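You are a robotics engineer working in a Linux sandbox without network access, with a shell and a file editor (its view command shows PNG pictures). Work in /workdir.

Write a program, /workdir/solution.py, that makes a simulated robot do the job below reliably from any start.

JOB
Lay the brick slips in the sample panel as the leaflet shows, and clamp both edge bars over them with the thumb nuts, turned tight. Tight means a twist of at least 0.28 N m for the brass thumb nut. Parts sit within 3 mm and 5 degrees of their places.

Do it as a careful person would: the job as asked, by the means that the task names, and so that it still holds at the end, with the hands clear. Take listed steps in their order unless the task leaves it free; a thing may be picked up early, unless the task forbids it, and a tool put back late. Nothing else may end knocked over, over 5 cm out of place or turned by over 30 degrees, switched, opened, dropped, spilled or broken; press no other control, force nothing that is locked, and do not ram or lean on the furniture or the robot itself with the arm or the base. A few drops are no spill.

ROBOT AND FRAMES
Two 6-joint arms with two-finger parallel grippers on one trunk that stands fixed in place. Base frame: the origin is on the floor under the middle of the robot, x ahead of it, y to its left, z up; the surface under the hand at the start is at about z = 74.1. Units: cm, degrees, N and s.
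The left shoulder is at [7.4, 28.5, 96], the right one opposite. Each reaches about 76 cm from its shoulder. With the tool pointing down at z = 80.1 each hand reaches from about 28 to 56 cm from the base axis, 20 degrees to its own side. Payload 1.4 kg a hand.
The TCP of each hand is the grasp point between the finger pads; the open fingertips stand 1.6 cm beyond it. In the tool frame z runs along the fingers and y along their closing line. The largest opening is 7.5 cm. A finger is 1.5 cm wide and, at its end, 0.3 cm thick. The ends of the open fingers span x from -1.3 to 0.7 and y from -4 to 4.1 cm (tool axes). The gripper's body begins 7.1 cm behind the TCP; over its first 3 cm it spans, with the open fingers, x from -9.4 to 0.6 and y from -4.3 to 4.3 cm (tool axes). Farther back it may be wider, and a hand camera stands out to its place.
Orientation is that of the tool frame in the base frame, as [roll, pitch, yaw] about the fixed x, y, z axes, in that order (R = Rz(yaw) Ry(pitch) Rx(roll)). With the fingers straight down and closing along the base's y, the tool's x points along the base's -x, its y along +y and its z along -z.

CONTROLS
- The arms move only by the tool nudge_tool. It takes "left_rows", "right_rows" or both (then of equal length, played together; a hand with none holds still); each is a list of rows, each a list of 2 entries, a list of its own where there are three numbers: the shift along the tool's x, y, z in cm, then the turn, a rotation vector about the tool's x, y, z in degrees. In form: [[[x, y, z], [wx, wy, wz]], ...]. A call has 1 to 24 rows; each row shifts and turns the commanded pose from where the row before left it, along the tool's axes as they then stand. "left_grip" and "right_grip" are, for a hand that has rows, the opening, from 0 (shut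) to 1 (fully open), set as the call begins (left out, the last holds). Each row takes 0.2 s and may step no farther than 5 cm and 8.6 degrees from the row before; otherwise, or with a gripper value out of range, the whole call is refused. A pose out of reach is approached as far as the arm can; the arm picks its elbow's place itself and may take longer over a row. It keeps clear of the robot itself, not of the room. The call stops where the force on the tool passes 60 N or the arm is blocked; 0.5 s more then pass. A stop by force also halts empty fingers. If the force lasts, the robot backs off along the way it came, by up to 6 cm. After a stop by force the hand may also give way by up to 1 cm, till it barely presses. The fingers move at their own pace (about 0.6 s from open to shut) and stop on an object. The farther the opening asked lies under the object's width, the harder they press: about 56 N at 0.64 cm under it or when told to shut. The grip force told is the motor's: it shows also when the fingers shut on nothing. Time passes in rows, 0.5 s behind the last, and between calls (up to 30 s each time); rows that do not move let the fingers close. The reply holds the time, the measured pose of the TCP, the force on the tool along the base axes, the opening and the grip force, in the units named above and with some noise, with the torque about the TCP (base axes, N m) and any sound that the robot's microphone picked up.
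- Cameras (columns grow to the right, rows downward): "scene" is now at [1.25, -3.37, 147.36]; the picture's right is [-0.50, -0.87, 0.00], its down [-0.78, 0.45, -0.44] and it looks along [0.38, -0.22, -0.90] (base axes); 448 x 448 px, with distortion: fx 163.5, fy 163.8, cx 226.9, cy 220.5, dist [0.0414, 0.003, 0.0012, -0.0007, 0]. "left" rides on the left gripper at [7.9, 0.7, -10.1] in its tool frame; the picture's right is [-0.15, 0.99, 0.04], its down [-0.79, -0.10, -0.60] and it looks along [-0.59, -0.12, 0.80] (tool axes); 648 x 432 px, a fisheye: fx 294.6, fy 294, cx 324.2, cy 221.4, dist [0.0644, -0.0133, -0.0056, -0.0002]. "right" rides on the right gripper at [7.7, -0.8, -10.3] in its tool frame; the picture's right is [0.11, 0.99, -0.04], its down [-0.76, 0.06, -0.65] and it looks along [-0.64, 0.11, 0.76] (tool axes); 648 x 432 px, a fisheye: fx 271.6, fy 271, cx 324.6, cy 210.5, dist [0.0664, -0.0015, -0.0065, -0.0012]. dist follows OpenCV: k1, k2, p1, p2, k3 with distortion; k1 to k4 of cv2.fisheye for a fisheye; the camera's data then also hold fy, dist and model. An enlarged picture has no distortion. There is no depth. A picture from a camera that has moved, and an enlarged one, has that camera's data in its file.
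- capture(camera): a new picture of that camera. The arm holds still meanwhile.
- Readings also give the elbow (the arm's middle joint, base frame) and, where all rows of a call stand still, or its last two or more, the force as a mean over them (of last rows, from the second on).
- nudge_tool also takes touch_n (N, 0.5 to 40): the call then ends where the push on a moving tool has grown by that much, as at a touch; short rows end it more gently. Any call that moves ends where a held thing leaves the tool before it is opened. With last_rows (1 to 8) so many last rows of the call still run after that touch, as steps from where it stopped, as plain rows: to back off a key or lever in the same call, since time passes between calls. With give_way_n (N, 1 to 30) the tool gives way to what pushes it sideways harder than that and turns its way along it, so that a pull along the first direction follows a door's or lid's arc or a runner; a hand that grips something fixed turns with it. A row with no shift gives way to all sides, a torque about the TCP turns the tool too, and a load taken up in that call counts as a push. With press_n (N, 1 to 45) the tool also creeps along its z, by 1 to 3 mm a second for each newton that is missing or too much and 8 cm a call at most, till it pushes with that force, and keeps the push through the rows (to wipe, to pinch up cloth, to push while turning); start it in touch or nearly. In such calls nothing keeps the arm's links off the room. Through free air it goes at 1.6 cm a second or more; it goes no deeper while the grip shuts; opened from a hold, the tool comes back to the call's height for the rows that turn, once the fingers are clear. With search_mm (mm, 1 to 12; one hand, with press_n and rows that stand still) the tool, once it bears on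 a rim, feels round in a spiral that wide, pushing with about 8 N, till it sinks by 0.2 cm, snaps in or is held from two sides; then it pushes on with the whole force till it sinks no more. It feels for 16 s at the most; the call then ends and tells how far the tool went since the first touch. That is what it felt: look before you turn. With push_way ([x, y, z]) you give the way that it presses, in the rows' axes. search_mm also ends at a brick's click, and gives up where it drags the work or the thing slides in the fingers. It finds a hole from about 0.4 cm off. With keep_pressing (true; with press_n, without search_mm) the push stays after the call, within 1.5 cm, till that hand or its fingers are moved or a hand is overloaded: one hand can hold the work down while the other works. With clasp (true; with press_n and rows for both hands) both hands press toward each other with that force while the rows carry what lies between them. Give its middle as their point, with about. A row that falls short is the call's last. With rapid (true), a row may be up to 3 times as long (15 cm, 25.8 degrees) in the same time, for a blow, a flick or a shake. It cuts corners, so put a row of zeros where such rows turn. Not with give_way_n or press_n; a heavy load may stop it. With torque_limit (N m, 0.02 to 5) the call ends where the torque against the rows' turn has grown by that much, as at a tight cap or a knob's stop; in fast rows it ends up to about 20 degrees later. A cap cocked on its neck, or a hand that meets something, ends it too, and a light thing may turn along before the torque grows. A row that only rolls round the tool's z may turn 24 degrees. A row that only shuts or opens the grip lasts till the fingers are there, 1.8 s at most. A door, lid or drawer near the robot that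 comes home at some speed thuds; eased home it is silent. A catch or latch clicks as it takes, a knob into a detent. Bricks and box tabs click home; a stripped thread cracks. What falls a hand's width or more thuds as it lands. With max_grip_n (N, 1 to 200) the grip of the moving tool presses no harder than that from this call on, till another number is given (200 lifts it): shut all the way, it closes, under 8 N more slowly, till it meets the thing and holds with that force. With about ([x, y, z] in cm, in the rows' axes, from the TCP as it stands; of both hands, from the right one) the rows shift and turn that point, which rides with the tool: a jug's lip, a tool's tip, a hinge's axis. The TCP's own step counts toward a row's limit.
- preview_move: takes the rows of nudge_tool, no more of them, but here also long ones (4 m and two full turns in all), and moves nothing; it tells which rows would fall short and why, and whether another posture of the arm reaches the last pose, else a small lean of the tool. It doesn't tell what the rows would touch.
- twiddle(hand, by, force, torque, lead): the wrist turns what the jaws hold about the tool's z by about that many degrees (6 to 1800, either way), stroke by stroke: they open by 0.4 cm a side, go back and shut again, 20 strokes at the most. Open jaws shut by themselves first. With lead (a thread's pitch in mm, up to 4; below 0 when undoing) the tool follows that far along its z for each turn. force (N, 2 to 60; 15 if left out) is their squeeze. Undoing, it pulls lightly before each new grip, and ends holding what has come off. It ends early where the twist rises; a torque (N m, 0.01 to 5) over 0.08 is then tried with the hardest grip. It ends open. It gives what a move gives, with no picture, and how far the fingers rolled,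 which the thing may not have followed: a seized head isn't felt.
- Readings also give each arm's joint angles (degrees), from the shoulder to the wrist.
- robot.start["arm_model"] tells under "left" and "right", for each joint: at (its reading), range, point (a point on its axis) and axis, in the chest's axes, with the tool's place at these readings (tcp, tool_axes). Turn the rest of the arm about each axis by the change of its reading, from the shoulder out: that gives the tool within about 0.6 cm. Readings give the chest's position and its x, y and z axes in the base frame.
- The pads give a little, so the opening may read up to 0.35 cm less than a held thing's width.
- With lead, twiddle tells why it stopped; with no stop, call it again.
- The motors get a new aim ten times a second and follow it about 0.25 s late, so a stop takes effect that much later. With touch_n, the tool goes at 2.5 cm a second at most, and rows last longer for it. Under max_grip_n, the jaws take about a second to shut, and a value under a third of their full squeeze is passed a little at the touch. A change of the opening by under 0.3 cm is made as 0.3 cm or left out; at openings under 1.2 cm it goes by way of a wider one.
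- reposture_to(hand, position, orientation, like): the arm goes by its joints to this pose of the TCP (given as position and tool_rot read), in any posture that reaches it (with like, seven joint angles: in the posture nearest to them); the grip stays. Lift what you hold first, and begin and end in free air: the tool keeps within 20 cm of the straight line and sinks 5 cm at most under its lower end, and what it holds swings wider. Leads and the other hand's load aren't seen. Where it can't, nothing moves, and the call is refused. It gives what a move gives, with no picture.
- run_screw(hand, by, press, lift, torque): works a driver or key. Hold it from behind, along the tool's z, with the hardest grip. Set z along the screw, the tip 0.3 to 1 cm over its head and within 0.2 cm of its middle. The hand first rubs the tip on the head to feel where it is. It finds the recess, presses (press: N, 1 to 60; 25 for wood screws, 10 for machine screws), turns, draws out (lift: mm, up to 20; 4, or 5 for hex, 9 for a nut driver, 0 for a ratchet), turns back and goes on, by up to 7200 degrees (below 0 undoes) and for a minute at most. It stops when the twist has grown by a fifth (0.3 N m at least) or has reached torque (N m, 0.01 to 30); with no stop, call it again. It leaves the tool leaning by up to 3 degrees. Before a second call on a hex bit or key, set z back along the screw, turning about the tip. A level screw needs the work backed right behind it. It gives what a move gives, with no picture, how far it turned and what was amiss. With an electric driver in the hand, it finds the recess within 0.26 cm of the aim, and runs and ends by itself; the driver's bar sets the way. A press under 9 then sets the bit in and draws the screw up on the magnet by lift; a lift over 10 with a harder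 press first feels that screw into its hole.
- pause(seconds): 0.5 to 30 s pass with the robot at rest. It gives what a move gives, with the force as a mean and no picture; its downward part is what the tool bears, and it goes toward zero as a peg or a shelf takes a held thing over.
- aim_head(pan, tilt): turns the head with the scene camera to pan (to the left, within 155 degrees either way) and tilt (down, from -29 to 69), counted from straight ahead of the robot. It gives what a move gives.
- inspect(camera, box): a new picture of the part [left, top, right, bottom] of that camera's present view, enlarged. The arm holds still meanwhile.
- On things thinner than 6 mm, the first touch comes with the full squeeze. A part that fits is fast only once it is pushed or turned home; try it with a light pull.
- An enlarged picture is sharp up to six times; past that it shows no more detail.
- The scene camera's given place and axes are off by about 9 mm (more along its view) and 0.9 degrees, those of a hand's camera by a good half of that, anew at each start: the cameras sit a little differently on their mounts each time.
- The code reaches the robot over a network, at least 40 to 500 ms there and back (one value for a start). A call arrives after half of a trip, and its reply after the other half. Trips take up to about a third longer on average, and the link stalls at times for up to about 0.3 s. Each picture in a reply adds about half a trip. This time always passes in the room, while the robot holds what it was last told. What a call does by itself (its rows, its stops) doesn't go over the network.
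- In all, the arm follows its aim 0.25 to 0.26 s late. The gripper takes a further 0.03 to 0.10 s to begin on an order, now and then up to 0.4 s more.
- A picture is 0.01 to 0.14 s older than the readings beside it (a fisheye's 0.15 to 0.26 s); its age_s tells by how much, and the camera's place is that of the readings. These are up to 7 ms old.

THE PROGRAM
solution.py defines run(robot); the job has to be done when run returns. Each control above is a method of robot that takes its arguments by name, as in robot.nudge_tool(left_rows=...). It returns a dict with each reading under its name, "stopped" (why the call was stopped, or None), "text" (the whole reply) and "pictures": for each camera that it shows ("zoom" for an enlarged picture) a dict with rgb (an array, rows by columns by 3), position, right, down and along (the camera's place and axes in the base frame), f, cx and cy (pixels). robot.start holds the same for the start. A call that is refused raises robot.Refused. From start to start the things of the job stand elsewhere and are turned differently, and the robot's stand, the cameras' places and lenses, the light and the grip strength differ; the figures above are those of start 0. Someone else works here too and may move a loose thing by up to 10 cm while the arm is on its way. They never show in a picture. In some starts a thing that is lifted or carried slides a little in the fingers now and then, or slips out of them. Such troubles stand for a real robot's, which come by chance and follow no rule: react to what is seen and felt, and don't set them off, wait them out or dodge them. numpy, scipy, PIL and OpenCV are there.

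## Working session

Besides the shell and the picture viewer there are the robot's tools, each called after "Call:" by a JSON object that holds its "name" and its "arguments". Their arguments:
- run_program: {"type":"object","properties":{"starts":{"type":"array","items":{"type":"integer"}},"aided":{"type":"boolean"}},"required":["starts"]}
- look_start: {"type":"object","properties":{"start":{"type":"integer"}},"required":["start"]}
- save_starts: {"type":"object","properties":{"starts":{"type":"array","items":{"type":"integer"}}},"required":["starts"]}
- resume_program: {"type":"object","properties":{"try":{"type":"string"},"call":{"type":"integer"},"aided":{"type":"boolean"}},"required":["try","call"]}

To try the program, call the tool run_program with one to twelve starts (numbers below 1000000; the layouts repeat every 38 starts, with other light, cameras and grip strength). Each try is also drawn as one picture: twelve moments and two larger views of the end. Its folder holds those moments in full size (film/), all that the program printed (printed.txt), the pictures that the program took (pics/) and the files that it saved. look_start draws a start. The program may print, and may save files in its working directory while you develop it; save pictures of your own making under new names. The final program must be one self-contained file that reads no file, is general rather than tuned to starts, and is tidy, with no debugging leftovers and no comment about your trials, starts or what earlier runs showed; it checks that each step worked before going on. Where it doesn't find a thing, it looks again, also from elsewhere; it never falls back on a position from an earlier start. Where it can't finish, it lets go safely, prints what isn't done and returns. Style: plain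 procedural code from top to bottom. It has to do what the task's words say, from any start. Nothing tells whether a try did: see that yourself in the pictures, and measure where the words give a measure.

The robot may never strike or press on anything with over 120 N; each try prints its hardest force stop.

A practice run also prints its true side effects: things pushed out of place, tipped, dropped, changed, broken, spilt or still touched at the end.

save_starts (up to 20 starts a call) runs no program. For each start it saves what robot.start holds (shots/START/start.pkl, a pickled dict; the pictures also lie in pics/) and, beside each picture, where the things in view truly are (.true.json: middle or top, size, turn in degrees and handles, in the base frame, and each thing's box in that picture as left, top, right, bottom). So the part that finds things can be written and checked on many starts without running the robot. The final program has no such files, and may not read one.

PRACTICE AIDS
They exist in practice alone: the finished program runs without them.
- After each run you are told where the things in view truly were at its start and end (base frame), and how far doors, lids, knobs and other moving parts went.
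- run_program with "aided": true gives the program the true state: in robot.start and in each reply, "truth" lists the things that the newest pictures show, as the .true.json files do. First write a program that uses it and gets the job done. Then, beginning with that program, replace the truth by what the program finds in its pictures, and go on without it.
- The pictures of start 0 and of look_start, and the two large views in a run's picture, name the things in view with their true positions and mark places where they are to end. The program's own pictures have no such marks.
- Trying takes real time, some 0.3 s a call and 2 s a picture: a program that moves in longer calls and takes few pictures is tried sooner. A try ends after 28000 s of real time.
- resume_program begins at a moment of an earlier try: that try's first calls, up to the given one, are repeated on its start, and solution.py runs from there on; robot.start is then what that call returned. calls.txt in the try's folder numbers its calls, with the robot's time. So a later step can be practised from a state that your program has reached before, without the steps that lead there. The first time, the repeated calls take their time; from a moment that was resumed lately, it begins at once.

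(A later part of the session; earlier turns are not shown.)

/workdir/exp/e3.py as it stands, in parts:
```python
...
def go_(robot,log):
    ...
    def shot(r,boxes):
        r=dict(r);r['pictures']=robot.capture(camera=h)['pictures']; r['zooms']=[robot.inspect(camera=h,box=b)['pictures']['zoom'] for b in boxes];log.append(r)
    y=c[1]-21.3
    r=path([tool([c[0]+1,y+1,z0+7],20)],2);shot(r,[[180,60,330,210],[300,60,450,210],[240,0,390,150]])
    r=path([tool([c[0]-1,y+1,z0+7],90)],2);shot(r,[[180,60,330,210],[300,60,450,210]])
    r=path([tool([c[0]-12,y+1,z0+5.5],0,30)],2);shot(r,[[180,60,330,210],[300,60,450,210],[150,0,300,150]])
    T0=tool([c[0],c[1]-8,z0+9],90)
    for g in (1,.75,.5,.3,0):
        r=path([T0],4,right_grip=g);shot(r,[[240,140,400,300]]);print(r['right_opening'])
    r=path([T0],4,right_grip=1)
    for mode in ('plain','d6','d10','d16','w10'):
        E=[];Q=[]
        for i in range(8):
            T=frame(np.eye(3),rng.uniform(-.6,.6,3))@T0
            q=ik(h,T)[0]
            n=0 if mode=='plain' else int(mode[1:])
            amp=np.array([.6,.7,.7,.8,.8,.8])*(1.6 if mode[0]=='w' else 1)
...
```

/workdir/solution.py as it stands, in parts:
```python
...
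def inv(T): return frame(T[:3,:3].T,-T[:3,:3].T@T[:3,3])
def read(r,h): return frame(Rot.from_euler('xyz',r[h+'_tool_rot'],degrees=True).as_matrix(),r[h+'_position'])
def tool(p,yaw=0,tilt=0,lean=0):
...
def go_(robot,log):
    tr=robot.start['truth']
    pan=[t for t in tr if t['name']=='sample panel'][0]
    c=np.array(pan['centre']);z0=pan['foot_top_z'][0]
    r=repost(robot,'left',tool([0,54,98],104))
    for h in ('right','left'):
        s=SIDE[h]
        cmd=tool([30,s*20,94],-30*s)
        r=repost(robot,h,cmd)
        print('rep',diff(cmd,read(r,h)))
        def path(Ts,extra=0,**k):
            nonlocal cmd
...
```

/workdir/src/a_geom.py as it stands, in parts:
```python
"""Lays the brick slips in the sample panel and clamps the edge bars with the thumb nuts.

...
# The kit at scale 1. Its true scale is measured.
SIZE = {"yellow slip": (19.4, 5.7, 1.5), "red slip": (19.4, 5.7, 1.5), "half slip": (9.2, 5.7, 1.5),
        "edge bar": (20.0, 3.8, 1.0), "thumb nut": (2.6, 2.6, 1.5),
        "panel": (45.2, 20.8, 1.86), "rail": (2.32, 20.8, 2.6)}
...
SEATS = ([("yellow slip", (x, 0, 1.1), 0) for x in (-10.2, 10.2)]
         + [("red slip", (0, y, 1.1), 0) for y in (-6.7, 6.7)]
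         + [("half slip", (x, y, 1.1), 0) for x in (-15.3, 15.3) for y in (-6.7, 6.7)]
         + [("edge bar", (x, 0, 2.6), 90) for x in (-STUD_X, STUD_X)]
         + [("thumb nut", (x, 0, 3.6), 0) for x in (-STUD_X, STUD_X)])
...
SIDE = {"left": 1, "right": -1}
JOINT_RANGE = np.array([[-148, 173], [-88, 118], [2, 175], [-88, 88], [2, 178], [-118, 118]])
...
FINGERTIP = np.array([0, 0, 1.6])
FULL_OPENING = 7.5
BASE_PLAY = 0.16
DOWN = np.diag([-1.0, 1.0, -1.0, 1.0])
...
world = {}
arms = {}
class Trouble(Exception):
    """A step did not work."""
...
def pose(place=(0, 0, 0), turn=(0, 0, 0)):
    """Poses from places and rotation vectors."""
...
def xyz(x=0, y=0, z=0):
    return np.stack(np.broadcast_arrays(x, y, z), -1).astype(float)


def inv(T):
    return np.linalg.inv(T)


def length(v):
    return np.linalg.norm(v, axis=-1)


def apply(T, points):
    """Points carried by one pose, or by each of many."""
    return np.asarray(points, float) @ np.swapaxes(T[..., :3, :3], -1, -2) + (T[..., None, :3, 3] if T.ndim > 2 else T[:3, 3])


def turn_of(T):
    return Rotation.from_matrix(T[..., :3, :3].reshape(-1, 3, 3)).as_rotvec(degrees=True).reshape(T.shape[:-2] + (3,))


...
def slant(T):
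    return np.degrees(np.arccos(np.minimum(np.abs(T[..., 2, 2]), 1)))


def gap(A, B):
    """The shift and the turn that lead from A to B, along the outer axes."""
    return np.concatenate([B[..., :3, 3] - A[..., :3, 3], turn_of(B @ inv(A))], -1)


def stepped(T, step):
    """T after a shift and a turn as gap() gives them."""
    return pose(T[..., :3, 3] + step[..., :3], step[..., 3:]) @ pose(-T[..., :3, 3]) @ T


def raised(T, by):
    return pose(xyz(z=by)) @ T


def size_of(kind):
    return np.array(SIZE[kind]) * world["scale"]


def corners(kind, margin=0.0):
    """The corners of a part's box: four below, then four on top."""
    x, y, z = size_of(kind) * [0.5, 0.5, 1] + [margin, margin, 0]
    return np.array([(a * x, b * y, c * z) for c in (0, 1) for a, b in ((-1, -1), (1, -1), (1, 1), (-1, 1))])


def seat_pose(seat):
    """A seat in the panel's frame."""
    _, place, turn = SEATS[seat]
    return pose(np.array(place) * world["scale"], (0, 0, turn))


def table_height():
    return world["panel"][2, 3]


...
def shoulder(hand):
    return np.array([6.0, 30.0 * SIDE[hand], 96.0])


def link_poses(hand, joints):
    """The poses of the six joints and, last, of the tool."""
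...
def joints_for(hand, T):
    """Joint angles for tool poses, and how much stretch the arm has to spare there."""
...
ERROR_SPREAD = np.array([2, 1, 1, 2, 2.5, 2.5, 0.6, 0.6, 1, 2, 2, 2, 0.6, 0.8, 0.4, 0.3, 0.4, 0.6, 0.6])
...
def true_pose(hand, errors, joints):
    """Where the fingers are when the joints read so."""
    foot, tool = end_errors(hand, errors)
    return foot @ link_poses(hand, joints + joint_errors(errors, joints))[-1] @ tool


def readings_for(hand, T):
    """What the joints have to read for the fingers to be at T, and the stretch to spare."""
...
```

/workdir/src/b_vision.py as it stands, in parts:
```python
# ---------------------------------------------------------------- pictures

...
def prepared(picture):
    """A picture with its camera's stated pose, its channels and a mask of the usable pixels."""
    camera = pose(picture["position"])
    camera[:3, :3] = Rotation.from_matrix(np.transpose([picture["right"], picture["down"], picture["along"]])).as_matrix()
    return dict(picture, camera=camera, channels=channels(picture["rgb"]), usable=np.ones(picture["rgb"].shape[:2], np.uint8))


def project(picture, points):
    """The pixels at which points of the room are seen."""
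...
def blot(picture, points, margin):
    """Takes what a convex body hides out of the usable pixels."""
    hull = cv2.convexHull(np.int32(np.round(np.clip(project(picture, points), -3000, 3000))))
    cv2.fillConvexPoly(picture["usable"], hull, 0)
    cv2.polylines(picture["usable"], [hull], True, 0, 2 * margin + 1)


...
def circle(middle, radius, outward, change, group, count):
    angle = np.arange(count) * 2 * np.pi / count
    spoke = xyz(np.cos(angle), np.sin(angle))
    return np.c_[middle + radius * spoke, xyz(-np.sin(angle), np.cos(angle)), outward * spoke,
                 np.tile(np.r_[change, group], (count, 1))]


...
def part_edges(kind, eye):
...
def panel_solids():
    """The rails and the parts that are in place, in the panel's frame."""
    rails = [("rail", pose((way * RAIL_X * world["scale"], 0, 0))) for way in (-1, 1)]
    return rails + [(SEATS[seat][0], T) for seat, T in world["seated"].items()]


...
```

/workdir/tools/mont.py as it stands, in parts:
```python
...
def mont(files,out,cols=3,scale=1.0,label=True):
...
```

```bash
cd /workdir && cat > src/d_plan.py <<'EOF'
# ---------------------------------------------------------------- free space

# Maps of the table have x along their rows and y along their columns.
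MAP_CORNER, MAP_CELL, MAP_SHAPE = np.array([-10.0, -100.0]), 0.4, (280, 440)
MOUNTING_PLATE = np.array([(-10, -40.5, 92.5), (14, -40.5, 92.5), (14, 40.5, 92.5), (-10, 40.5, 92.5)])
TRAVEL_HEIGHT = 8.5


def map_points():
    return MAP_CORNER + MAP_CELL * np.moveaxis(np.indices(MAP_SHAPE), 0, -1)


def map_value(grid, points):
    cell = np.clip(np.round((points[..., :2] - MAP_CORNER) / MAP_CELL).astype(int), 0, np.array(MAP_SHAPE) - 1)
    return grid[cell[..., 0], cell[..., 1]]


def map_patch(points):
    """The cells under a convex body."""
    cells = np.int32(np.round((points[:, :2] - MAP_CORNER) / MAP_CELL))[:, ::-1]
    return cv2.fillConvexPoly(np.zeros(MAP_SHAPE, np.uint8), cv2.convexHull(np.ascontiguousarray(cells)), 1) > 0


def disc(radius):
    return cv2.getStructuringElement(cv2.MORPH_ELLIPSE, (2 * round(radius) + 1,) * 2)


def map_obstacles(without=None):
    """Maps the height of everything over the table, as it is and with a margin round it."""
    bodies = [apply(part["pose"], corners(part["kind"])) for part in world["parts"] if part is not without]
    bodies += [apply(world["panel"] @ T, corners(kind)) for kind, T in panel_solids() + [("panel", np.eye(4))]]
    heights = world["clutter"].copy()
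    for body in bodies + [MOUNTING_PLATE]:
        heights = np.maximum(heights, map_patch(body) * (body[:, 2].max() - table_height()))
    world["heights"], world["heights with margin"] = heights, cv2.dilate(heights, disc(1.6 / MAP_CELL))


def finger_points(opening):
    outline = [(0.7, 0.3, 1.6), (-1.2, 0.3, 1.3), (-2.3, 0.2, 0), (0.7, 0.5, 0), (-4.2, 0.3, -3), (0.7, 1.8, -4.6)]
    return np.array([(x, way * (y + opening / 2), z) for way in (-1, 1) for x, y, z in outline])


def body_points(hand):
    body = [(x, y, z) for x in (-9.4, -4.4, 0.6) for y in (-4.6, 0, 4.6) for z in (-7, -11)]
    wrist = [(-4.4 + 4.5 * np.cos(a), 4.5 * np.sin(a), z) for a in np.arange(6) * np.pi / 3 for z in (-17, -25)]
    camera = [arms[hand]["mount"][:3, 3] + (x, y, z) for x, z in ((1.2, 1.2), (3, -1)) for y in (-1.8, 1.8)]
    return np.array(body + wrist + camera)


def strain(hand, T, opening=FULL_OPENING):
    """How awkward each hand pose is: infinite where it is out of reach or would touch something."""
    joints, spare = readings_for(hand, T)
    leeway = np.minimum(joints - JOINT_RANGE[:, 0], JOINT_RANGE[:, 1] - joints).min(-1)
    fine = (spare > 0.25) & (leeway > 2)
    cost = np.full(spare.shape, np.inf)
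    fingers, body = apply(T[fine], finger_points(opening)), apply(T[fine], body_points(hand))
    finger_room = (fingers[..., 2] - map_value(world["heights"], fingers)).min(-1) - table_height()
    body_room = (body[..., 2] - map_value(world["heights with margin"], body)).min(-1) - table_height()
    awkward = (4 * np.exp(-spare[fine]) + 3 * np.exp(-leeway[fine] / 6) + np.maximum(spare[fine] - 30, 0) / 3
               + 6 * np.exp(-np.maximum(body_room, 0) / 1.2))
    cost[fine] = np.where((finger_room > -0.25) & (body_room > 0.8), awkward, np.inf)
    return cost


def tip_pose(place, yaw=0, tilt=0, roll=0):
    """The hand with its fingertips at a place, pointing ahead along yaw by tilt from straight down."""
    return pose(place, xyz(z=yaw)) @ pose(turn=-xyz(y=tilt)) @ pose(turn=xyz(z=roll)) @ DOWN @ pose(-FINGERTIP)


def to_polar(hand, T):
    """A hand pose as seen from the shoulder: bearing, radius, height and turn from straight down."""
    tip = apply(T, FINGERTIP) - shoulder(hand)
    bearing = np.degrees(np.arctan2(tip[1], tip[0]))
    return np.r_[bearing, length(tip[:2]), tip[2], turn_of(pose(turn=(0, 0, -bearing)) @ T @ DOWN)]


def from_polar(hand, polar):
    swing = pose(shoulder(hand), xyz(z=polar[..., 0]))
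    return swing @ pose(xyz(polar[..., 1], 0, polar[..., 2]), polar[..., 3:]) @ DOWN @ pose(-FINGERTIP)


def lifted(T):
    """A hand pose raised to the height for travel."""
    tip_height = (T @ np.r_[FINGERTIP, 1])[..., 2] - table_height()
    return raised(T, np.maximum(TRAVEL_HEIGHT - tip_height, 0))


def sweep(hand, stops):
    """Closely spaced hand poses through stops given in polar form."""
    legs = []
    for start, end in zip(stops, stops[1:]):
        count = int(1 + length((end - start) / [3.5, 3, 2, 7, 7, 7]))
        legs.append(start + (end - start) * np.arange(1, count + 1)[:, None] / count)
    return from_polar(hand, np.vstack(legs))


def route(hand, start, goal):
    """A free way from one hand pose to another: up, round the shoulder, and down."""
    first, last = to_polar(hand, lifted(start)), to_polar(hand, lifted(goal))
    detours = [[]]
    for rise in (0, 6):
        for radius in (48, 40, 32, 25):
            for upright in (1, 0):
                detours.append([np.r_[end[0], radius, max(first[2], last[2]) + rise, end[3:] * upright] for end in (first, last)])
    ways = [sweep(hand, [first] + detour + [last]) for detour in detours]
    costs = [np.minimum(strain(hand, way), 200).sum() + 0.5 * len(way) for way in ways]
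    if min(costs) > 700:
        raise Trouble("no free way for the arm")
    return sweep(hand, [to_polar(hand, start), first] + detours[np.argmin(costs)] + [last, to_polar(hand, goal)])


# ---------------------------------------------------------------- choosing grips

# How far the fingertips go below a part's top, and where along it they may hold it. A long slip
# is held toward the end nearer the hand's camera, so that this end stays in view.
GRIP_DEPTH = {"yellow slip": 0.95, "red slip": 0.95, "half slip": 0.9, "edge bar": 0.75, "thumb nut": 1.15}
GRIP_PLACES = {"yellow slip": (3.2, 4.5), "red slip": (3.2, 4.5), "half slip": (0.5, -1.5, 2.5),
               "edge bar": (0.5, -1.5, 2.5), "thumb nut": (0,)}


def grips_for(kind):
    """Hand poses in a part's frame, and how poor a grip each is."""
    turns = np.arange(0, 360, 15) if kind == "thumb nut" else (0, 180)
    turn, tilt, place = (a.ravel() for a in np.meshgrid(turns, (-20, -10, 0, 10, 18, 25, 31, 36), GRIP_PLACES[kind]))
    tip = xyz(-place, 0, SIZE[kind][2] - GRIP_DEPTH[kind]) * world["scale"]
    return pose(turn=xyz(z=turn)) @ tip_pose(tip, 0, tilt), (tilt / 20) ** 2 + 0.5 * np.abs(place - GRIP_PLACES[kind][0])


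def same_looks(kind):
    """The turns that leave a part as it was."""
    return pose(turn=xyz(z=np.arange(0, 360, 15 if kind == "thumb nut" else 180)))


def grip_strain(hand, T, opening=FULL_OPENING):
    return strain(hand, T, opening) + 0.5 * strain(hand, lifted(T), opening)


def seat_strain(hand, kind, seats, grips):
    """For each grip: the least strain of seating the part with it, and the seat and pose for that."""
    choices = [(seat, seat_pose(seat) @ turn) for seat in seats for turn in same_looks(kind)]
    hands = raised(world["panel"] @ np.array([T for _, T in choices])[:, None] @ grips, 1.0)
    costs = grip_strain(hand, hands, size_of(kind)[1])
    if kind == "thumb nut":
        for swing in (-25, 25):
            costs += strain(hand, hands @ pose(turn=(0, 0, swing)), size_of(kind)[1])
        costs[:, slant(grips) > 1] = np.inf
    # Each arm takes the seats on its own side first.
    costs += np.array([[-0.15 * SIDE[hand] * (world["panel"][:3, :3] @ T[:3, 3])[1]] for _, T in choices])
    return costs.min(0), [choices[i] for i in costs.argmin(0)]


def free_spots(kind):
    """Poses on the bare table where a part can be put down for a new grip."""
    turns = (0,) if kind == "thumb nut" else np.arange(0, 360, 30)
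    x, y, turn = (a.ravel() for a in np.meshgrid(np.arange(20, 62, 3), np.arange(-66, 45, 3), turns))
    spots = pose(xyz(x, y, table_height()), xyz(z=turn))
    reach = corners(kind, 1.8)[2]
    footprint = xyz(*np.meshgrid(np.linspace(-reach[0], reach[0], 13), np.linspace(-reach[1], reach[1], 6))).reshape(-1, 3)
    return spots[map_value(world["table"] & (world["heights"] == 0), apply(spots, footprint)).all(1)]


def plan_move(part, seats, random):
    """The best next move for a part, straight to a seat or to a spot from which it can be seated:
    (cost, hand, grip, seat or None, pose there). random adds variety after failures."""
    kind = part["kind"]
    map_obstacles(part)
    grips, poor = grips_for(kind)
    take, put, plans = {}, {}, []
    for hand in SIDE:
        take[hand] = poor + grip_strain(hand, part["pose"] @ grips) + random(len(grips)) + random(1)
        put[hand], where = seat_strain(hand, kind, seats, grips)
        best = np.argmin(take[hand] + put[hand] + poor)
        plans.append(((take[hand] + put[hand] + poor)[best], hand, grips[best], *where[best]))
    spots = free_spots(kind)
    if min(plan[0] for plan in plans) > 6 and len(spots) and np.isfinite(list(take.values())).any():
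        there = {hand: grip_strain(hand, spots[:, None] @ grips) for hand in SIDE}
        onward = np.min([(there[hand] + 2 * poor + put[hand]).min(1) for hand in SIDE], 0)
        by_second_spot = [(there[hand] + poor + (there[hand] + onward[:, None]).min(0)).min(1) + 6 for hand in SIDE]
        onward = np.min([onward] + by_second_spot, 0) + 0.03 * length(spots[:, :3, 3] - part["pose"][:3, 3])
        for hand in SIDE:
            total = take[hand] + there[hand] + onward[:, None] + 6
            spot, best = np.unravel_index(total.argmin(), total.shape)
            plans.append((total[spot, best], hand, grips[best], None, spots[spot]))
    return min(plans, key=lambda plan: plan[0])


EOF
cat > src/e_arm.py <<'EOF'
# ---------------------------------------------------------------- moving an arm

def note(hand, reply):
    """Keeps an arm's readings. The first joint has play, so it trails its motor."""
    arm, read = arms[hand], pose(reply[hand + "_position"])
    read[:3, :3] = Rotation.from_euler("xyz", reply[hand + "_tool_rot"], degrees=True).as_matrix()
    joints = joints_for(hand, read)[0]
    swung = joints[0] - arm.get("joints", joints)[0]
    arm.update(read=read, joints=joints, opening=reply[hand + "_opening"],
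               play=np.clip(arm.get("play", 0) - swung, -BASE_PLAY, BASE_PLAY))


def joints_now(hand):
    return arms[hand]["joints"] + [arms[hand]["play"], 0, 0, 0, 0, 0]


def hand_pose(hand):
    return true_pose(hand, arms[hand]["errors"], joints_now(hand))


def send(robot, hand, aims, opening=None, **options):
    """Leads the commanded pose through the aims. Tells whether it got through without a stop."""
    arm, rows = arms[hand], []
    for aim in aims:
        step = inv(arm["aim"]) @ aim
        turn = turn_of(step)
        count = int(1 + max(length(step[:3, 3]) / 4.5, length(turn) / 8))
        rows += [[(step[:3, 3] / count @ pose(turn=turn * i / count)[:3, :3]).tolist(), (turn / count).tolist()] for i in range(count)]
        arm["aim"] = aim
    if opening is not None:
        options[hand + "_grip"] = float(min(opening / FULL_OPENING, 1))
    for first in range(0, len(rows), 24):
        reply = robot.nudge_tool(**{hand + "_rows": rows[first:first + 24]}, **options)
        note(hand, reply)
        if reply["stopped"]:
            arm["aim"] = arm["read"]
            return False
    return True


def set_opening(robot, hand, opening, **options):
    send(robot, hand, [arms[hand]["aim"]] * 6, opening, **options)


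def move(robot, hand, goal, **options):
    """Moves the hand straight by what lies between it and the goal."""
    step = gap(hand_pose(hand), goal)
    count = int(1 + length(step[:3]) / 1.5)
    return send(robot, hand, [stepped(arms[hand]["aim"], step * (i + 1) / count) for i in range(count)], **options)


def is_within(miss, across, height, turn):
    return length(miss[:2]) < across and abs(miss[2]) < height and length(miss[3:]) < turn


def settle(robot, hand, goal, across=0.08, height=0.12, turn=0.6, tries=8):
    """Works the hand onto the goal against the joints' friction. The command is never carried far
    beyond the hand, which bounds the push on anything in the way."""
    arm, lead = arms[hand], np.array([0.9, 0.9, 1.3, 3, 3, 3])
    for _ in range(tries):
        miss = gap(hand_pose(hand), goal)
        if is_within(miss, across, height, turn):
            return True
        send(robot, hand, [stepped(arm["read"], np.clip(gap(arm["read"], arm["aim"]) + miss, -lead, lead))])
    return is_within(gap(hand_pose(hand), goal), across, height, turn)


def travel(robot, hand, goal, opening=None):
    """Takes the hand to the goal over everything on the table."""
    arm = arms[hand]
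    way = route(hand, hand_pose(hand), goal)
    arm["aim"] = stepped(arm["aim"], 0.5 * gap(arm["aim"], arm["read"]))
    through = send(robot, hand, link_poses(hand, readings_for(hand, way)[0])[-1], opening)
    if not through or not settle(robot, hand, goal, 0.8, 0.8, 3, 3):
        raise Trouble("the arm did not arrive")


def park(robot, hand):
    """Swings the arm aside, clear of the other arm and of the head camera's view."""
    rest = from_polar(hand, np.array([100 * SIDE[hand], 26, 0, 0, 0, 0]))
    if length(gap(hand_pose(hand), rest)[:3]) > 5:
        travel(robot, hand, rest)


# ---------------------------------------------------------------- the hand cameras

def look(robot, hand):
    """A picture by the hand's camera, with the hand itself and the lens's rim masked."""
    picture, T = prepared(robot.capture(camera=hand)["pictures"][hand]), hand_pose(hand)
    picture["camera"] = T @ arms[hand]["mount"]
    rows, columns = np.indices(picture["usable"].shape)
    picture["usable"][np.hypot(columns - picture["cx"], rows - picture["cy"]) > 1.08 * picture["f"]] = 0
    for finger in finger_points(arms[hand]["opening"]).reshape(2, -1, 3):
        finger = np.vstack([finger, finger[-2:] + [(-2.5, 0, -4), (0, 0.5, -2.4)]])
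        face = finger * [1, 0, 1] + xyz(y=np.sign(finger[0, 1]) * arms[hand]["opening"] / 2)
        blot(picture, apply(T, np.vstack([finger, face])), 4)
    for y in np.arange(-12, 12, 2):
        blot(picture, apply(T, [(0.7, y + dy, z) for dy in (0, 2) for z in (-6.3, -11)]), 4)
    return picture


def find_mount(robot, hand):
    """Measures where the camera sits on the hand, from the outline of the open fingers."""
    picture = prepared(robot.capture(camera=hand)["pictures"][hand])
    picture["camera"] = inv(arms[hand]["read"]) @ picture["camera"]
    fingers, score = fit(picture, np.eye(4), finger_edges, (0.7, 0.6, 0.7, 0.06, 0.06, 0.3))
    return score, inv(fingers) @ picture["camera"]


def calibration_views(hand):
    """Varied hand poses from which the camera sees much of the panel."""
    side, views = SIDE[hand], []
    for along, across, height, yaw, tilt in ((8, -2, 17, -20, 0), (12, 2, 10, -75, 0), (-4, -3, 9, -85, 20), (-6, -4, 10, -10, 10),
                                             (13, -3, 9, 35, -10), (11, 3, 9, 0, 30), (4, -5, 9, -120, -5), (15, -4, 7, -30, 0)):
        middle = world["panel"][:3, 3] + (across, side * along, height)
        toward = (shoulder(hand) - middle) * [1, 1, 0]
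        choices = tip_pose(middle + np.arange(0, 14, 2)[:, None] * toward / length(toward), side * yaw, tilt)
        views += list(choices[strain(hand, choices) < 2][:1])
    return views


def solve_errors(sights):
    """The arms' errors and the kit's scale that best explain the hand poses seen on the panel."""
    def split(unknowns):
        return dict(zip(SIDE, unknowns[1:].reshape(2, -1) * ERROR_SPREAD)), world["scale"] + 0.03 * unknowns[0]

    def misses(unknowns):
        (errors, scale), rows = split(unknowns), []
        for hand in SIDE:
            own = [sight for sight in sights if sight["hand"] == hand]
            if own:
                cameras = np.array([sight["camera"] for sight in own])
                cameras[:, :3, 3] *= scale / world["scale"]
                expected = true_pose(hand, errors[hand], np.array([sight["joints"] for sight in own]))
                rows.append(gap(expected, world["panel"] @ cameras @ inv(arms[hand]["mount"])) / np.repeat([0.08, 0.15], 3))
        return np.vstack(rows)

    while True:
        unknowns = least_squares(lambda u: np.r_[misses(u).ravel(), u], np.zeros(1 + 2 * len(ERROR_SPREAD)), max_nfev=8).x
        worst = length(misses(unknowns))
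        if worst.max() < 6 or len(sights) < 6:
            return split(unknowns)
        sights = [sight for sight, miss in zip(sights, worst) if miss < worst.max()]


def calibrate(robot):
    """Shows the panel to each hand camera from several sides, and works out where the fingers
    truly are for given readings, and how large the kit is."""
    sights = []
    map_obstacles()
    for hand in SIDE:
        best = 0
        for view in calibration_views(hand):
            travel(robot, hand, view, FULL_OPENING)
            if best < 0.72:
                score, mount = find_mount(robot, hand)
                if score > best:
                    best, arms[hand]["mount"] = score, mount
            sights.append({"hand": hand, "joints": joints_now(hand), "picture": look(robot, hand)})
        park(robot, hand)
    for shift, turn in ((1.2, 2.5), (0.4, 0.8), (0.15, 0.4)):
        for sight in sights:
            hand, picture = sight["hand"], sight["picture"]
            T = true_pose(hand, arms[hand]["errors"], sight["joints"])
            picture["camera"] = T @ arms[hand]["mount"]
            panel, sight["score"] = fit(picture, world["panel"], panel_edges, [shift] * 3 + [turn] * 3, apply(inv(world["panel"]), T[:3, 3]))
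            sight["camera"] = inv(panel) @ picture["camera"]
        good = [sight for sight in sights if sight["score"] > 0.35]
        if any(sum(sight["hand"] == hand for sight in good) < 2 for hand in SIDE):
            raise Trouble("a hand camera does not find the panel")
        errors, world["scale"] = solve_errors(good)
        for hand in SIDE:
            arms[hand]["errors"] = errors[hand]


EOF
mkdir -p dev && cat > dev/hooks.py <<'EOF'

# ======== development hooks (never part of the final file)
import pickle, sys, time, os
np.set_printoptions(suppress=True, precision=2, linewidth=170)
_LOG = open('out.txt', 'w'); _FITS = []; _N = [0]; _LAST = {}
def log(*a):
    print('[%d t%.0f]' % (_N[0], _LAST.get('t', 0)), *a, file=_LOG); _LOG.flush()
class Spy:
    def __init__(s, r): s.r = r; s.start = r.start; s.Refused = r.Refused
    def __getattr__(s, n):
        def f(**k):
            rep = getattr(s.r, n)(**k); _N[0] += 1
            for key in ('t', 'truth'):
                if key in rep: _LAST[key] = rep[key]
            if 't' in rep: _LAST['rep'] = rep
            if rep.get('stopped'): log('STOP', n, rep['stopped'])
            for key in rep:
                if 'sound' in key or 'heard' in key: log('SOUND', key, rep[key])
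            if n == 'inspect' and k['camera'] == 'scene':
                p = dict(rep['pictures']['zoom']); p['rgb'] = cv2.imencode('.png', p['rgb'])[1]
                pickle.dump(dict(n=_N[0], box=k['box'], pic=p, truth=rep.get('truth')), open('scene.pkl', 'ab'))
            return rep
        return f
def overlay(picture, T, model, text='', guess=None):
    im = picture['rgb'][..., ::-1].copy(); im[picture['usable'] == 0] //= 2
    for TT, col in ((guess, (255, 80, 0)), (T, (0, 200, 0))):
        if TT is None: continue
        E = model(apply(inv(TT), picture['camera'][:3, 3]))
        for p in project(picture, apply(TT, E[:, :3])):
            if np.abs(p).max() < 2000: cv2.circle(im, (int(p[0] * 16), int(p[1] * 16)), 12 if TT is T else 6, col, -1, cv2.LINE_AA, 4)
    cv2.putText(im, text, (100, im.shape[0] - 10), 0, .6, (0, 255, 255), 2)
    return im
_fit = fit
def fit(picture, guess, model, spread, pivot=(0, 0, 0)):
    T, s = _fit(picture, guess, model, spread, pivot)
    who = sys._getframe(1).f_code.co_name
    if picture.get('model') == 'fisheye':
        d = gap(pose(pivot), inv(guess) @ T @ pose(pivot))
        log('   fit#%d' % len(_FITS), who, '%.2f' % s, d)
        _FITS.append(0)
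        pickle.dump(cv2.imencode('.jpg', overlay(picture, T, model, '#%d %s %.2f' % (len(_FITS) - 1, who, s)), [1, 85])[1], open('fits.pkl', 'ab'))
    return T, s
NAMES = {'yellow brick slip': 'yellow slip', 'red brick slip': 'red slip', 'brown half slip': 'half slip', 'edge bar': 'edge bar', 'brass thumb nut': 'thumb nut'}
def tpose(t): return pose(t['centre'][:2] + [t['foot_top_z'][0]], (0, 0, t['yaw'] + (90 if t['name'] == 'edge bar' else 0)))
def true_world(tr):
    tr = list({(t['name'], tuple(t['centre'])): t for t in tr if 'centre' in t}.values())
    pan = [t for t in tr if t['name'] == 'sample panel'][0]
    world['panel'] = tpose(pan); world.setdefault('scale', pan['size'][0] / 45.2); world.setdefault('seated', {})
    world['parts'] = [dict(kind=NAMES[t['name']], pose=tpose(t)) for t in tr if t['name'] in NAMES and t['foot_top_z'][0] < table_height() + .5]
    H = np.zeros(MAP_SHAPE); P = np.concatenate([map_points(), H[..., None]], -1)
    for t in tr:
        if t['name'] not in NAMES and t is not pan:
            q = np.abs(apply(inv(tpose(t)), P)); s = np.array(t['size']); ins = (q[..., 0] < s[0] / 2) & (q[..., 1] < s[1] / 2)
            H = np.maximum(H, ins * s[2] * ((1 - q[..., 1] / (s[1] / 2)) if 'leaflet' in t['name'] else 1))
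    world['clutter'] = H; world['table'] = P[..., 0] > 17
EOF
cat > exp/x1.py <<'EOF'
def tiles(robot):
    tr=[];p=robot.start['pictures']['scene']
    for k in (-1,0,1):
        u,v,w=p['cx']+p['f']*(.2+.72*k),p['cy']+.07*p['f'],.42*p['f']
        tr+=robot.inspect(camera='scene',box=[int(u-w),int(v-w),min(448,int(u+w)),int(v+w)])['truth']
    return tr
def begin(robot):
    for hand in SIDE:
        arms[hand]={'errors':np.zeros(len(ERROR_SPREAD))}
        note(hand,robot.start);arms[hand]['aim']=arms[hand]['read']
        arms[hand]['mount']=inv(arms[hand]['read'])@prepared(robot.start['pictures'][hand])['camera']
    true_world(robot.start['truth']);map_obstacles()
    for hand in SIDE: park(robot,hand)
    robot.aim_head(pan=0,tilt=60)
    true_world(tiles(robot));k=world['scale'];world['scale']*=1.015
    t=time.process_time();calibrate(robot);log('scale',k,world['scale'],time.process_time()-t)
    for h in SIDE: log(h,arms[h]['errors'],arms[h]['mount'][:3,3])
def where(kind,near):
    c=[t for t in _LAST['truth'] if NAMES.get(t['name'])==kind]
    t=min(c,key=lambda t:length(np.array(t['centre'])-near));return t['centre'],t['yaw'],t['tilt']
def run(robot):
    robot=Spy(robot);begin(robot)
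    for hand in SIDE:
        part=max([p for p in world['parts'] if p['kind']=='half slip' and SIDE[hand]*(p['pose'][1,3]+15)>0],key=lambda p:p['pose'][0,3])
        map_obstacles(part)
        c=part['pose'][:3,3];d=(c-shoulder(hand))*[1,1,0];r=length(d);d/=r;az=np.degrees(np.arctan2(d[1],d[0]))
        top=c+[0,0,size_of('half slip')[2]]
        T=tip_pose(top-d,az,48,90*SIDE[hand]);log(hand,'r',r,strain(hand,T[None],0),readings_for(hand,T))
        travel(robot,hand,raised(T,5),0)
        pic=look(robot,hand);O,s=fit(pic,part['pose'],lambda e:part_edges('half slip',e),(.8,.8,.3,.5,.5,3))
        T=pose(O[:3,3]-c)@T
        move(robot,hand,raised(T,1));settle(robot,hand,raised(T,1))
        for i in range(7):
            move(robot,hand,raised(hand_pose(hand),-.3));log(gap(T,hand_pose(hand)),gap(arms[hand]['read'],arms[hand]['aim']),_LAST['rep'][hand+'_force'])
        for i in range(7):
            send(robot,hand,[pose(-d*j)@arms[hand]['aim'] for j in (1,2)]);log(gap(T,hand_pose(hand)),gap(arms[hand]['read'],arms[hand]['aim']),_LAST['rep'][hand+'_force'],where('half slip',hand_pose(hand)[:3,3]))
        move(robot,hand,raised(hand_pose(hand),7));look(robot,hand)
        # fingertip height by touch on the pocket floor
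        for tilt in (0,30):
            T=tip_pose(world['panel'][:3,3]+[0,10*SIDE[hand],1.1*world['scale']],-30*SIDE[hand],tilt)
            travel(robot,hand,raised(T,5),2);move(robot,hand,raised(T,1));n=_N[0];log(settle(robot,hand,raised(T,1)),_N[0]-n)
            for i in range(8):
                move(robot,hand,raised(hand_pose(hand),-.3))
                P,s=_fit(look(robot,hand),world['panel'],panel_edges,[.2]*3+[.5]*3,apply(inv(world['panel']),T[:3,3]))
                log('tilt',tilt,gap(T,hand_pose(hand)),gap(T,world['panel']@inv(P)@hand_pose(hand)),'%.2f'%s,_LAST['rep'][hand+'_force'])
        park(robot,hand)
EOF
cat src/a_geom.py src/b_vision.py src/d_plan.py src/e_arm.py dev/hooks.py exp/x1.py > solution.py
cat > tools/fits.py <<'EOF'
import sys,pickle,cv2
sys.path.insert(0,'/workdir/tools');from mont import mont
def loadall(f):
    L=[];f=open(f,'rb')
    try:
        while 1:L.append(pickle.load(f))
    except EOFError: return L
if __name__=='__main__':
    L=loadall(sys.argv[1]+'/fits.pkl');ids=[int(a) for a in sys.argv[2:]]
    mont([cv2.imdecode(L[i],1) for i in ids],'/tmp/a.png',2 if len(ids)<=4 else 3,1 if len(ids)<=4 else .75)
EOF
cd /tmp && cat > t.py <<'EOF'
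exec(open('/workdir/solution.py').read())
r=pickle.load(open('/workdir/runs/009_start1/log.pkl','rb'))[0]
for hand in SIDE:
    arms[hand]={'errors':np.zeros(len(ERROR_SPREAD))}
    note(hand,r);arms[hand]['aim']=arms[hand]['read']
    arms[hand]['mount']=inv(arms[hand]['read'])@prepared(r['pictures'][hand])['camera']
true_world(r['truth']);map_obstacles()
class R:
    def capture(s,camera): return r
for h in SIDE:
    print(gap(hand_pose(h),arms[h]['read']),len(calibration_views(h)),len(route(h,hand_pose(h),from_polar(h,np.array([100*SIDE[h],26,0,0,0,0])))),find_mount(R(),h)[0]);look(R(),h)
for p in world['parts']:
    t=time.time();pl=plan_move(p,[i for i in range(12) if SEATS[i][0]==p['kind']],np.zeros);print(p['kind'],p['pose'][:2,3],pl[0],pl[1],slant(pl[2]),pl[3],pl[4][:2,3],time.time()-t)
EOF
python3 t.py
```

```text
[ 0. -0.  0.  0.  0.  0.] 7 43 0.7568204379923195
[ 0.  0.  0. -0.  0.  0.] 8 35 0.7561148062164788
yellow slip [34.6 29.2] -0.9456236023751896 left 9.999999999999975 0 [-10.99   0.  ] 0.03887677192687988
yellow slip [ 38.9 -58.4] -1.5897212250050186 right 0.0 1 [10.99  0.  ] 0.02790522575378418
red slip [33.5 13.3] 0.7557270083546106 right 9.999999999999975 2 [ 0.   -7.22] 0.02801680564880371
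red slip [ 39.3 -47.7] 1.7355119175952165 right 9.999999999999975 2 [ 0.   -7.22] 0.02594137191772461
half slip [45.6 26.8] -2.284732057180795 left 0.0 4 [-16.48  -7.22] 0.028250694274902344
half slip [62.5 18.1] 1.241301223901532 left 24.99999999999999 5 [-16.48   7.22] 0.028611183166503906
half slip [ 71.1 -43.7] inf left 20.00000000000001 4 [-16.48  -7.22] 0.027645111083984375
half slip [ 59.6 -58.6] inf left 20.00000000000001 4 [-16.48  -7.22] 0.02689671516418457
edge bar [24.1 -5.2] -3.3414517194181466 right 0.0 9 [22.84  0.  ] 0.025209665298461914
edge bar [ 28.3 -31. ] -3.3243038107624425 right 0.0 9 [22.84  0.  ] 0.026285648345947266
thumb nut [ 59.  -15.8] 6.928015673902387 right 20.00000000000001 None [ 23. -45.] 0.1782691478729248
thumb nut [ 60.  -20.7] 7.934160551346288 right 30.99999999999998 None [ 23. -60.] 0.17986464500427246
```

Call:
{"name": "run_program", "arguments": {"starts": [1,2], "aided": true}}

```text
start 1: the program crashed; ended at 164 s after 81 calls; force stops 0; side effects: none; picture: runs/010_start1/film.png
truly, at the start (base frame, cm): sample panel middle [42.6, -17.7, 76.9], turned -84.0 degrees; yellow brick slip middle [34.6, 29.2, 75.3], turned 86.0 degrees; yellow brick slip middle [38.9, -58.4, 75.3], turned 16.0 degrees; red brick slip middle [33.5, 13.3, 75.3], turned -1.0 degrees; red brick slip middle [39.3, -47.7, 75.3], turned -1.0 degrees; brown half slip middle [45.6, 26.8, 75.3], turned -179.0 degrees; brown half slip middle [62.5, 18.1, 75.3], turned -18.0 degrees; brown half slip middle [71.1, -43.7, 75.3], turned 169.0 degrees; brown half slip middle [59.6, -58.6, 75.3], turned 84.0 degrees; edge bar middle [24.1, -5.2, 75.0], turned 6.0 degrees; edge bar middle [28.3, -31.0, 75.0], turned 8.0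 degrees; brass thumb nut middle [59.0, -15.8, 75.3], turned 70.0 degrees; brass thumb nut middle [60.0, -20.7, 75.3], turned 54.0 degrees; leaflet middle [72.9, -14.7, 88.5], turned -84.0 degrees; fence nut middle [39.2, 45.9, 75.2], turned -129.0 degrees
truly, at the end (base frame, cm): sample panel middle [42.6, -17.7, 76.9], turned -84.0 degrees; yellow brick slip middle [34.6, 29.2, 75.3], turned 86.0 degrees; yellow brick slip middle [38.9, -58.4, 75.3], turned 16.0 degrees; red brick slip middle [33.5, 13.3, 75.3], turned -1.0 degrees; red brick slip middle [39.3, -47.7, 75.3], turned -1.0 degrees; brown half slip middle [45.6, 26.9, 75.3], turned -179.0 degrees; brown half slip middle [53.5, 20.2, 75.3], turned -9.0 degrees; brown half slip middle [71.1, -43.7, 75.3], turned 169.0 degrees; brown half slip middle [59.6, -58.6, 75.3], turned 84.0 degrees; edge bar middle [24.1, -5.2, 75.0], turned 6.0 degrees; edge bar middle [28.3, -31.0, 75.0], turned 8.0 degrees; brass thumb nut middle [59.0, -15.8, 75.3], turned 70.0 degrees; brass thumb nut middle [60.0, -20.7, 75.3], turned 54.0 degrees; leaflet middle [72.9, -14.7, 88.5], turned -84.0 degrees
Traceback (most recent call last):
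  File "solution.py", line 875, in run
    travel(robot,hand,raised(T,5),2);move(robot,hand,raised(T,1));n=_N[0];log(settle(robot,hand,raised(T,1)),_N[0]-n)
    ~~~~~~^^^^^^^^^^^^^^^^^^^^^^^^^^
  File "solution.py", line 679, in travel
    raise Trouble("the arm did not arrive")
<run_path>.Trouble: the arm did not arrive

start 2: the program crashed; ended at 176 s after 81 calls; force stops 0; side effects: none; picture: runs/010_start2/film.png
truly, at the start (base frame, cm): sample panel middle [45.0, -18.7, 75.3], turned -89.0 degrees; yellow brick slip middle [40.2, 14.2, 73.9], turned 173.0 degrees; yellow brick slip middle [36.8, -59.9, 73.9], turned 164.0 degrees; red brick slip middle [36.8, -47.9, 73.9], turned -29.0 degrees; red brick slip middle [45.6, 27.0, 73.9], turned -24.0 degrees; brown half slip middle [72.3, 5.1, 73.9], turned -22.0 degrees; brown half slip middle [64.4, 19.4, 73.9], turned -70.0 degrees; brown half slip middle [71.0, -46.7, 73.9], turned 23.0 degrees; brown half slip middle [59.1, -58.7, 73.9], turned -75.0 degrees; edge bar middle [28.7, -2.4, 73.7], turned -6.0 degrees; edge bar middle [29.2, -26.2, 73.7], turned 1.0 degrees; brass thumb nut middle [56.1, 7.8, 73.9], turned -63.0 degrees; brass thumb nut middle [54.1, -48.7, 73.9], turned 7.0 degrees; fence nut middle [52.4, 43.5, 73.9], turned -125.0 degrees; cross screwdriver middle [44.0, 60.8, 74.8], turned 102.0 degrees; handle knob middle [58.4, 43.0, 75.6], turned -119.0 degrees
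truly, at the end (base frame, cm): sample panel middle [45.0, -18.7, 75.3], turned -89.0 degrees; yellow brick slip middle [40.2, 14.2, 73.9], turned 173.0 degrees; yellow brick slip middle [36.8, -59.9, 73.9], turned 164.0 degrees; red brick slip middle [36.8, -47.9, 73.9], turned -29.0 degrees; red brick slip middle [45.6, 27.0, 73.9], turned -24.0 degrees; brown half slip middle [60.6, 9.2, 73.9], turned -3.0 degrees; brown half slip middle [64.4, 19.4, 73.9], turned -70.0 degrees; brown half slip middle [71.0, -46.7, 73.9], turned 23.0 degrees; brown half slip middle [59.1, -58.7, 73.9], turned -75.0 degrees; edge bar middle [28.7, -2.4, 73.7], turned -6.0 degrees; edge bar middle [29.2, -26.2, 73.7], turned 1.0 degrees; brass thumb nut middle [54.9, 8.0, 73.9], turned -56.0 degrees; brass thumb nut middle [54.1, -48.7, 73.9], turned 7.0 degrees; leaflet middle [74.8, -20.7, 85.7], turned -97.0 degrees
Traceback (most recent call last):
  File "solution.py", line 875, in run
    travel(robot,hand,raised(T,5),2);move(robot,hand,raised(T,1));n=_N[0];log(settle(robot,hand,raised(T,1)),_N[0]-n)
    ~~~~~~^^^^^^^^^^^^^^^^^^^^^^^^^^
  File "solution.py", line 679, in travel
    raise Trouble("the arm did not arrive")
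<run_path>.Trouble: the arm did not arrive
```

```bash
cd /workdir && ls runs | tail -2; cat runs/010_start2/out.txt | awk '!/fit#/ || NR<9 || NR>36'
```

```text
010_start1
010_start2
[11 t29]    fit#0 find_mount 0.88 [ 0.76  0.45 -0.8   0.03  0.   -0.14]
[31 t84]    fit#1 find_mount 0.87 [ 0.71 -0.92 -0.04  0.   -0.01  0.25]
[48 t122]    fit#2 calibrate 0.56 [ 1.03  0.2   0.01 -0.45 -2.67  1.89]
[48 t122]    fit#3 calibrate 0.51 [ 1.41 -0.4  -0.18 -0.55 -2.84  1.38]
[48 t122]    fit#4 calibrate 0.58 [ 1.25 -0.39  0.52 -1.44 -3.24  1.14]
[48 t122]    fit#5 calibrate 0.64 [ 0.6   0.21  0.03 -0.4  -2.59  1.92]
[48 t122]    fit#6 calibrate 0.72 [ 0.62  0.5   0.38 -0.27 -3.76  1.14]
[48 t122]    fit#7 calibrate 0.64 [ 0.92 -0.74 -0.12 -1.06 -2.78  1.82]
[48 t122]    fit#36 calibrate 0.71 [-0.17  0.08 -0.05  0.09 -0.16  0.17]
[48 t122]    fit#37 calibrate 0.64 [-0.02  0.03  0.    0.05  0.07 -0.02]
[48 t122]    fit#38 calibrate 0.60 [ 0.03 -0.02 -0.06 -0.   -0.06 -0.01]
[48 t122]    fit#39 calibrate 0.61 [ 0.03 -0.01  0.02 -0.06 -0.1   0.  ]
[48 t122]    fit#40 calibrate 0.62 [-0.01  0.03 -0.01 -0.1  -0.05 -0.02]
[48 t122]    fit#41 calibrate 0.62 [-0.07 -0.04  0.    0.09  0.16 -0.1 ]
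[48 t122]    fit#42 calibrate 0.72 [-0.03  0.01 -0.    0.08  0.12  0.04]
[48 t122]    fit#43 calibrate 0.68 [-0.03 -0.02 -0.01 -0.16  0.12  0.03]
[48 t122]    fit#44 calibrate 0.76 [ 0.06 -0.03 -0.01  0.02 -0.05  0.11]
[48 t122]    fit#45 calibrate 0.70 [ 0.06 -0.   -0.01 -0.07 -0.13  0.05]
[48 t122]    fit#46 calibrate 0.60 [-0.03  0.05  0.03  0.21 -0.1  -0.15]
[48 t122] scale 0.9535398230088495 0.953698177090267 3.712765368
[48 t122] left [ 0.31  0.25 -0.31  1.42  1.55 -1.45 -0.05  0.05  0.84  0.53 -0.17 -0.56  0.79 -0.44  0.41  0.04 -0.5  -0.03  0.15] [ 7.66  0.32 -9.69]
[48 t122] right [-0.01  0.27  0.23  1.12 -0.37 -0.56  0.03  0.29  1.22  0.71 -0.1  -0.42 -0.07 -0.73  0.29  0.06 -0.41 -0.22 -0.02] [  7.98   0.26 -10.31]
[48 t122] left r 70.82160687247925 [1.16] (array([15.58, 76.66, 50.97,  3.02, 84.53, 88.96]), np.float64(2.659444815921937))
[51 t136]    fit#47 run 0.86 [-0.04  0.48  0.04  0.06 -0.32  0.34]
[61 t147] [ 0.06  0.06  0.9  -0.12  0.07  0.18] [-0.28 -0.33 -0.36 -0.09 -0.14 -0.74] [-0.3, 0.9, 0.3]
[62 t148] [ 0.07  0.06  0.9  -0.16 -0.03  0.18] [-0.29 -0.33 -0.66 -0.05 -0.05 -0.74] [-3.8, 1.1, 2.2]
[63 t149] [ 0.13  0.01  0.85 -0.3  -0.39  0.08] [-0.36 -0.3  -0.92  0.09  0.33 -0.66] [0.2, -0.1, 1.7]
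[64 t150] [ 0.02  0.06  0.31 -0.16 -0.02  0.07] [-0.24 -0.33 -0.67 -0.05 -0.05 -0.64] [-6.9, 2.4, 2.8]
[65 t152] [ 0.12  0.03  0.26 -0.3  -0.4   0.1 ] [-0.33 -0.29 -0.93  0.09  0.33 -0.66] [-6.5, 3.1, 2.8]
[66 t153] [ 0.29 -0.03  0.22 -0.47 -0.86  0.09] [-0.51 -0.26 -1.2   0.27  0.79 -0.69] [-7.7, 1.5, 3.5]
[67 t154] [ 0.38 -0.05  0.21 -0.56 -1.36  0.13] [-0.59 -0.21 -1.49  0.35  1.3  -0.71] [-7.5, 2.4, 2.4]
[68 t155] [-0.86  0.24  0.2  -1.1  -3.07 -0.06] [-1.22  0.14 -1.52  0.9   3.01 -0.6 ] [9.2, -2.3, -1.5] ([71.4, 5.3, 73.9], -21.0, 0)
[69 t156] [-2.84  0.73  0.18 -1.2  -3.02 -0.21] [-1.2   0.09 -1.51  1.    2.98 -0.7 ] [8.8, -2.9, -1.8] ([69.5, 5.8, 73.9], -19.0, 0)
[70 t158] [-4.75  1.23  0.13 -1.26 -2.89 -0.27] [-1.13  0.35 -1.47  1.06  2.85 -0.6 ] [5.2, -1.4, -0.5] ([67.6, 6.3, 73.9], -17.0, 0)
[71 t159] [-6.65  1.77  0.06 -1.46 -2.82 -0.41] [-1.12  0.47 -1.41  1.24  2.77 -0.51] [6.0, -1.9, -1.3] ([65.8, 6.8, 73.9], -16.0, 0)
[72 t160] [-8.49  2.45  0.06 -1.52 -2.68 -0.41] [-1.14  0.51 -1.41  1.3   2.64 -0.5 ] [4.1, -2.2, -2.2] ([64.0, 7.5, 73.9], -14.0, 0)
[73 t161] [-10.3    3.16   0.02  -1.53  -2.67  -0.41] [-1.19  0.51 -1.38  1.3   2.64 -0.5 ] [4.6, -1.5, -0.3] ([62.2, 8.2, 73.9], -13.0, 0)
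[74 t163] [-12.22   3.96  -0.03  -1.51  -2.89  -0.31] [-1.13  0.42 -1.34  1.28  2.87 -0.61] [3.3, -1.6, -1.6] ([60.7, 9.1, 73.9], -4.0, 0)
```

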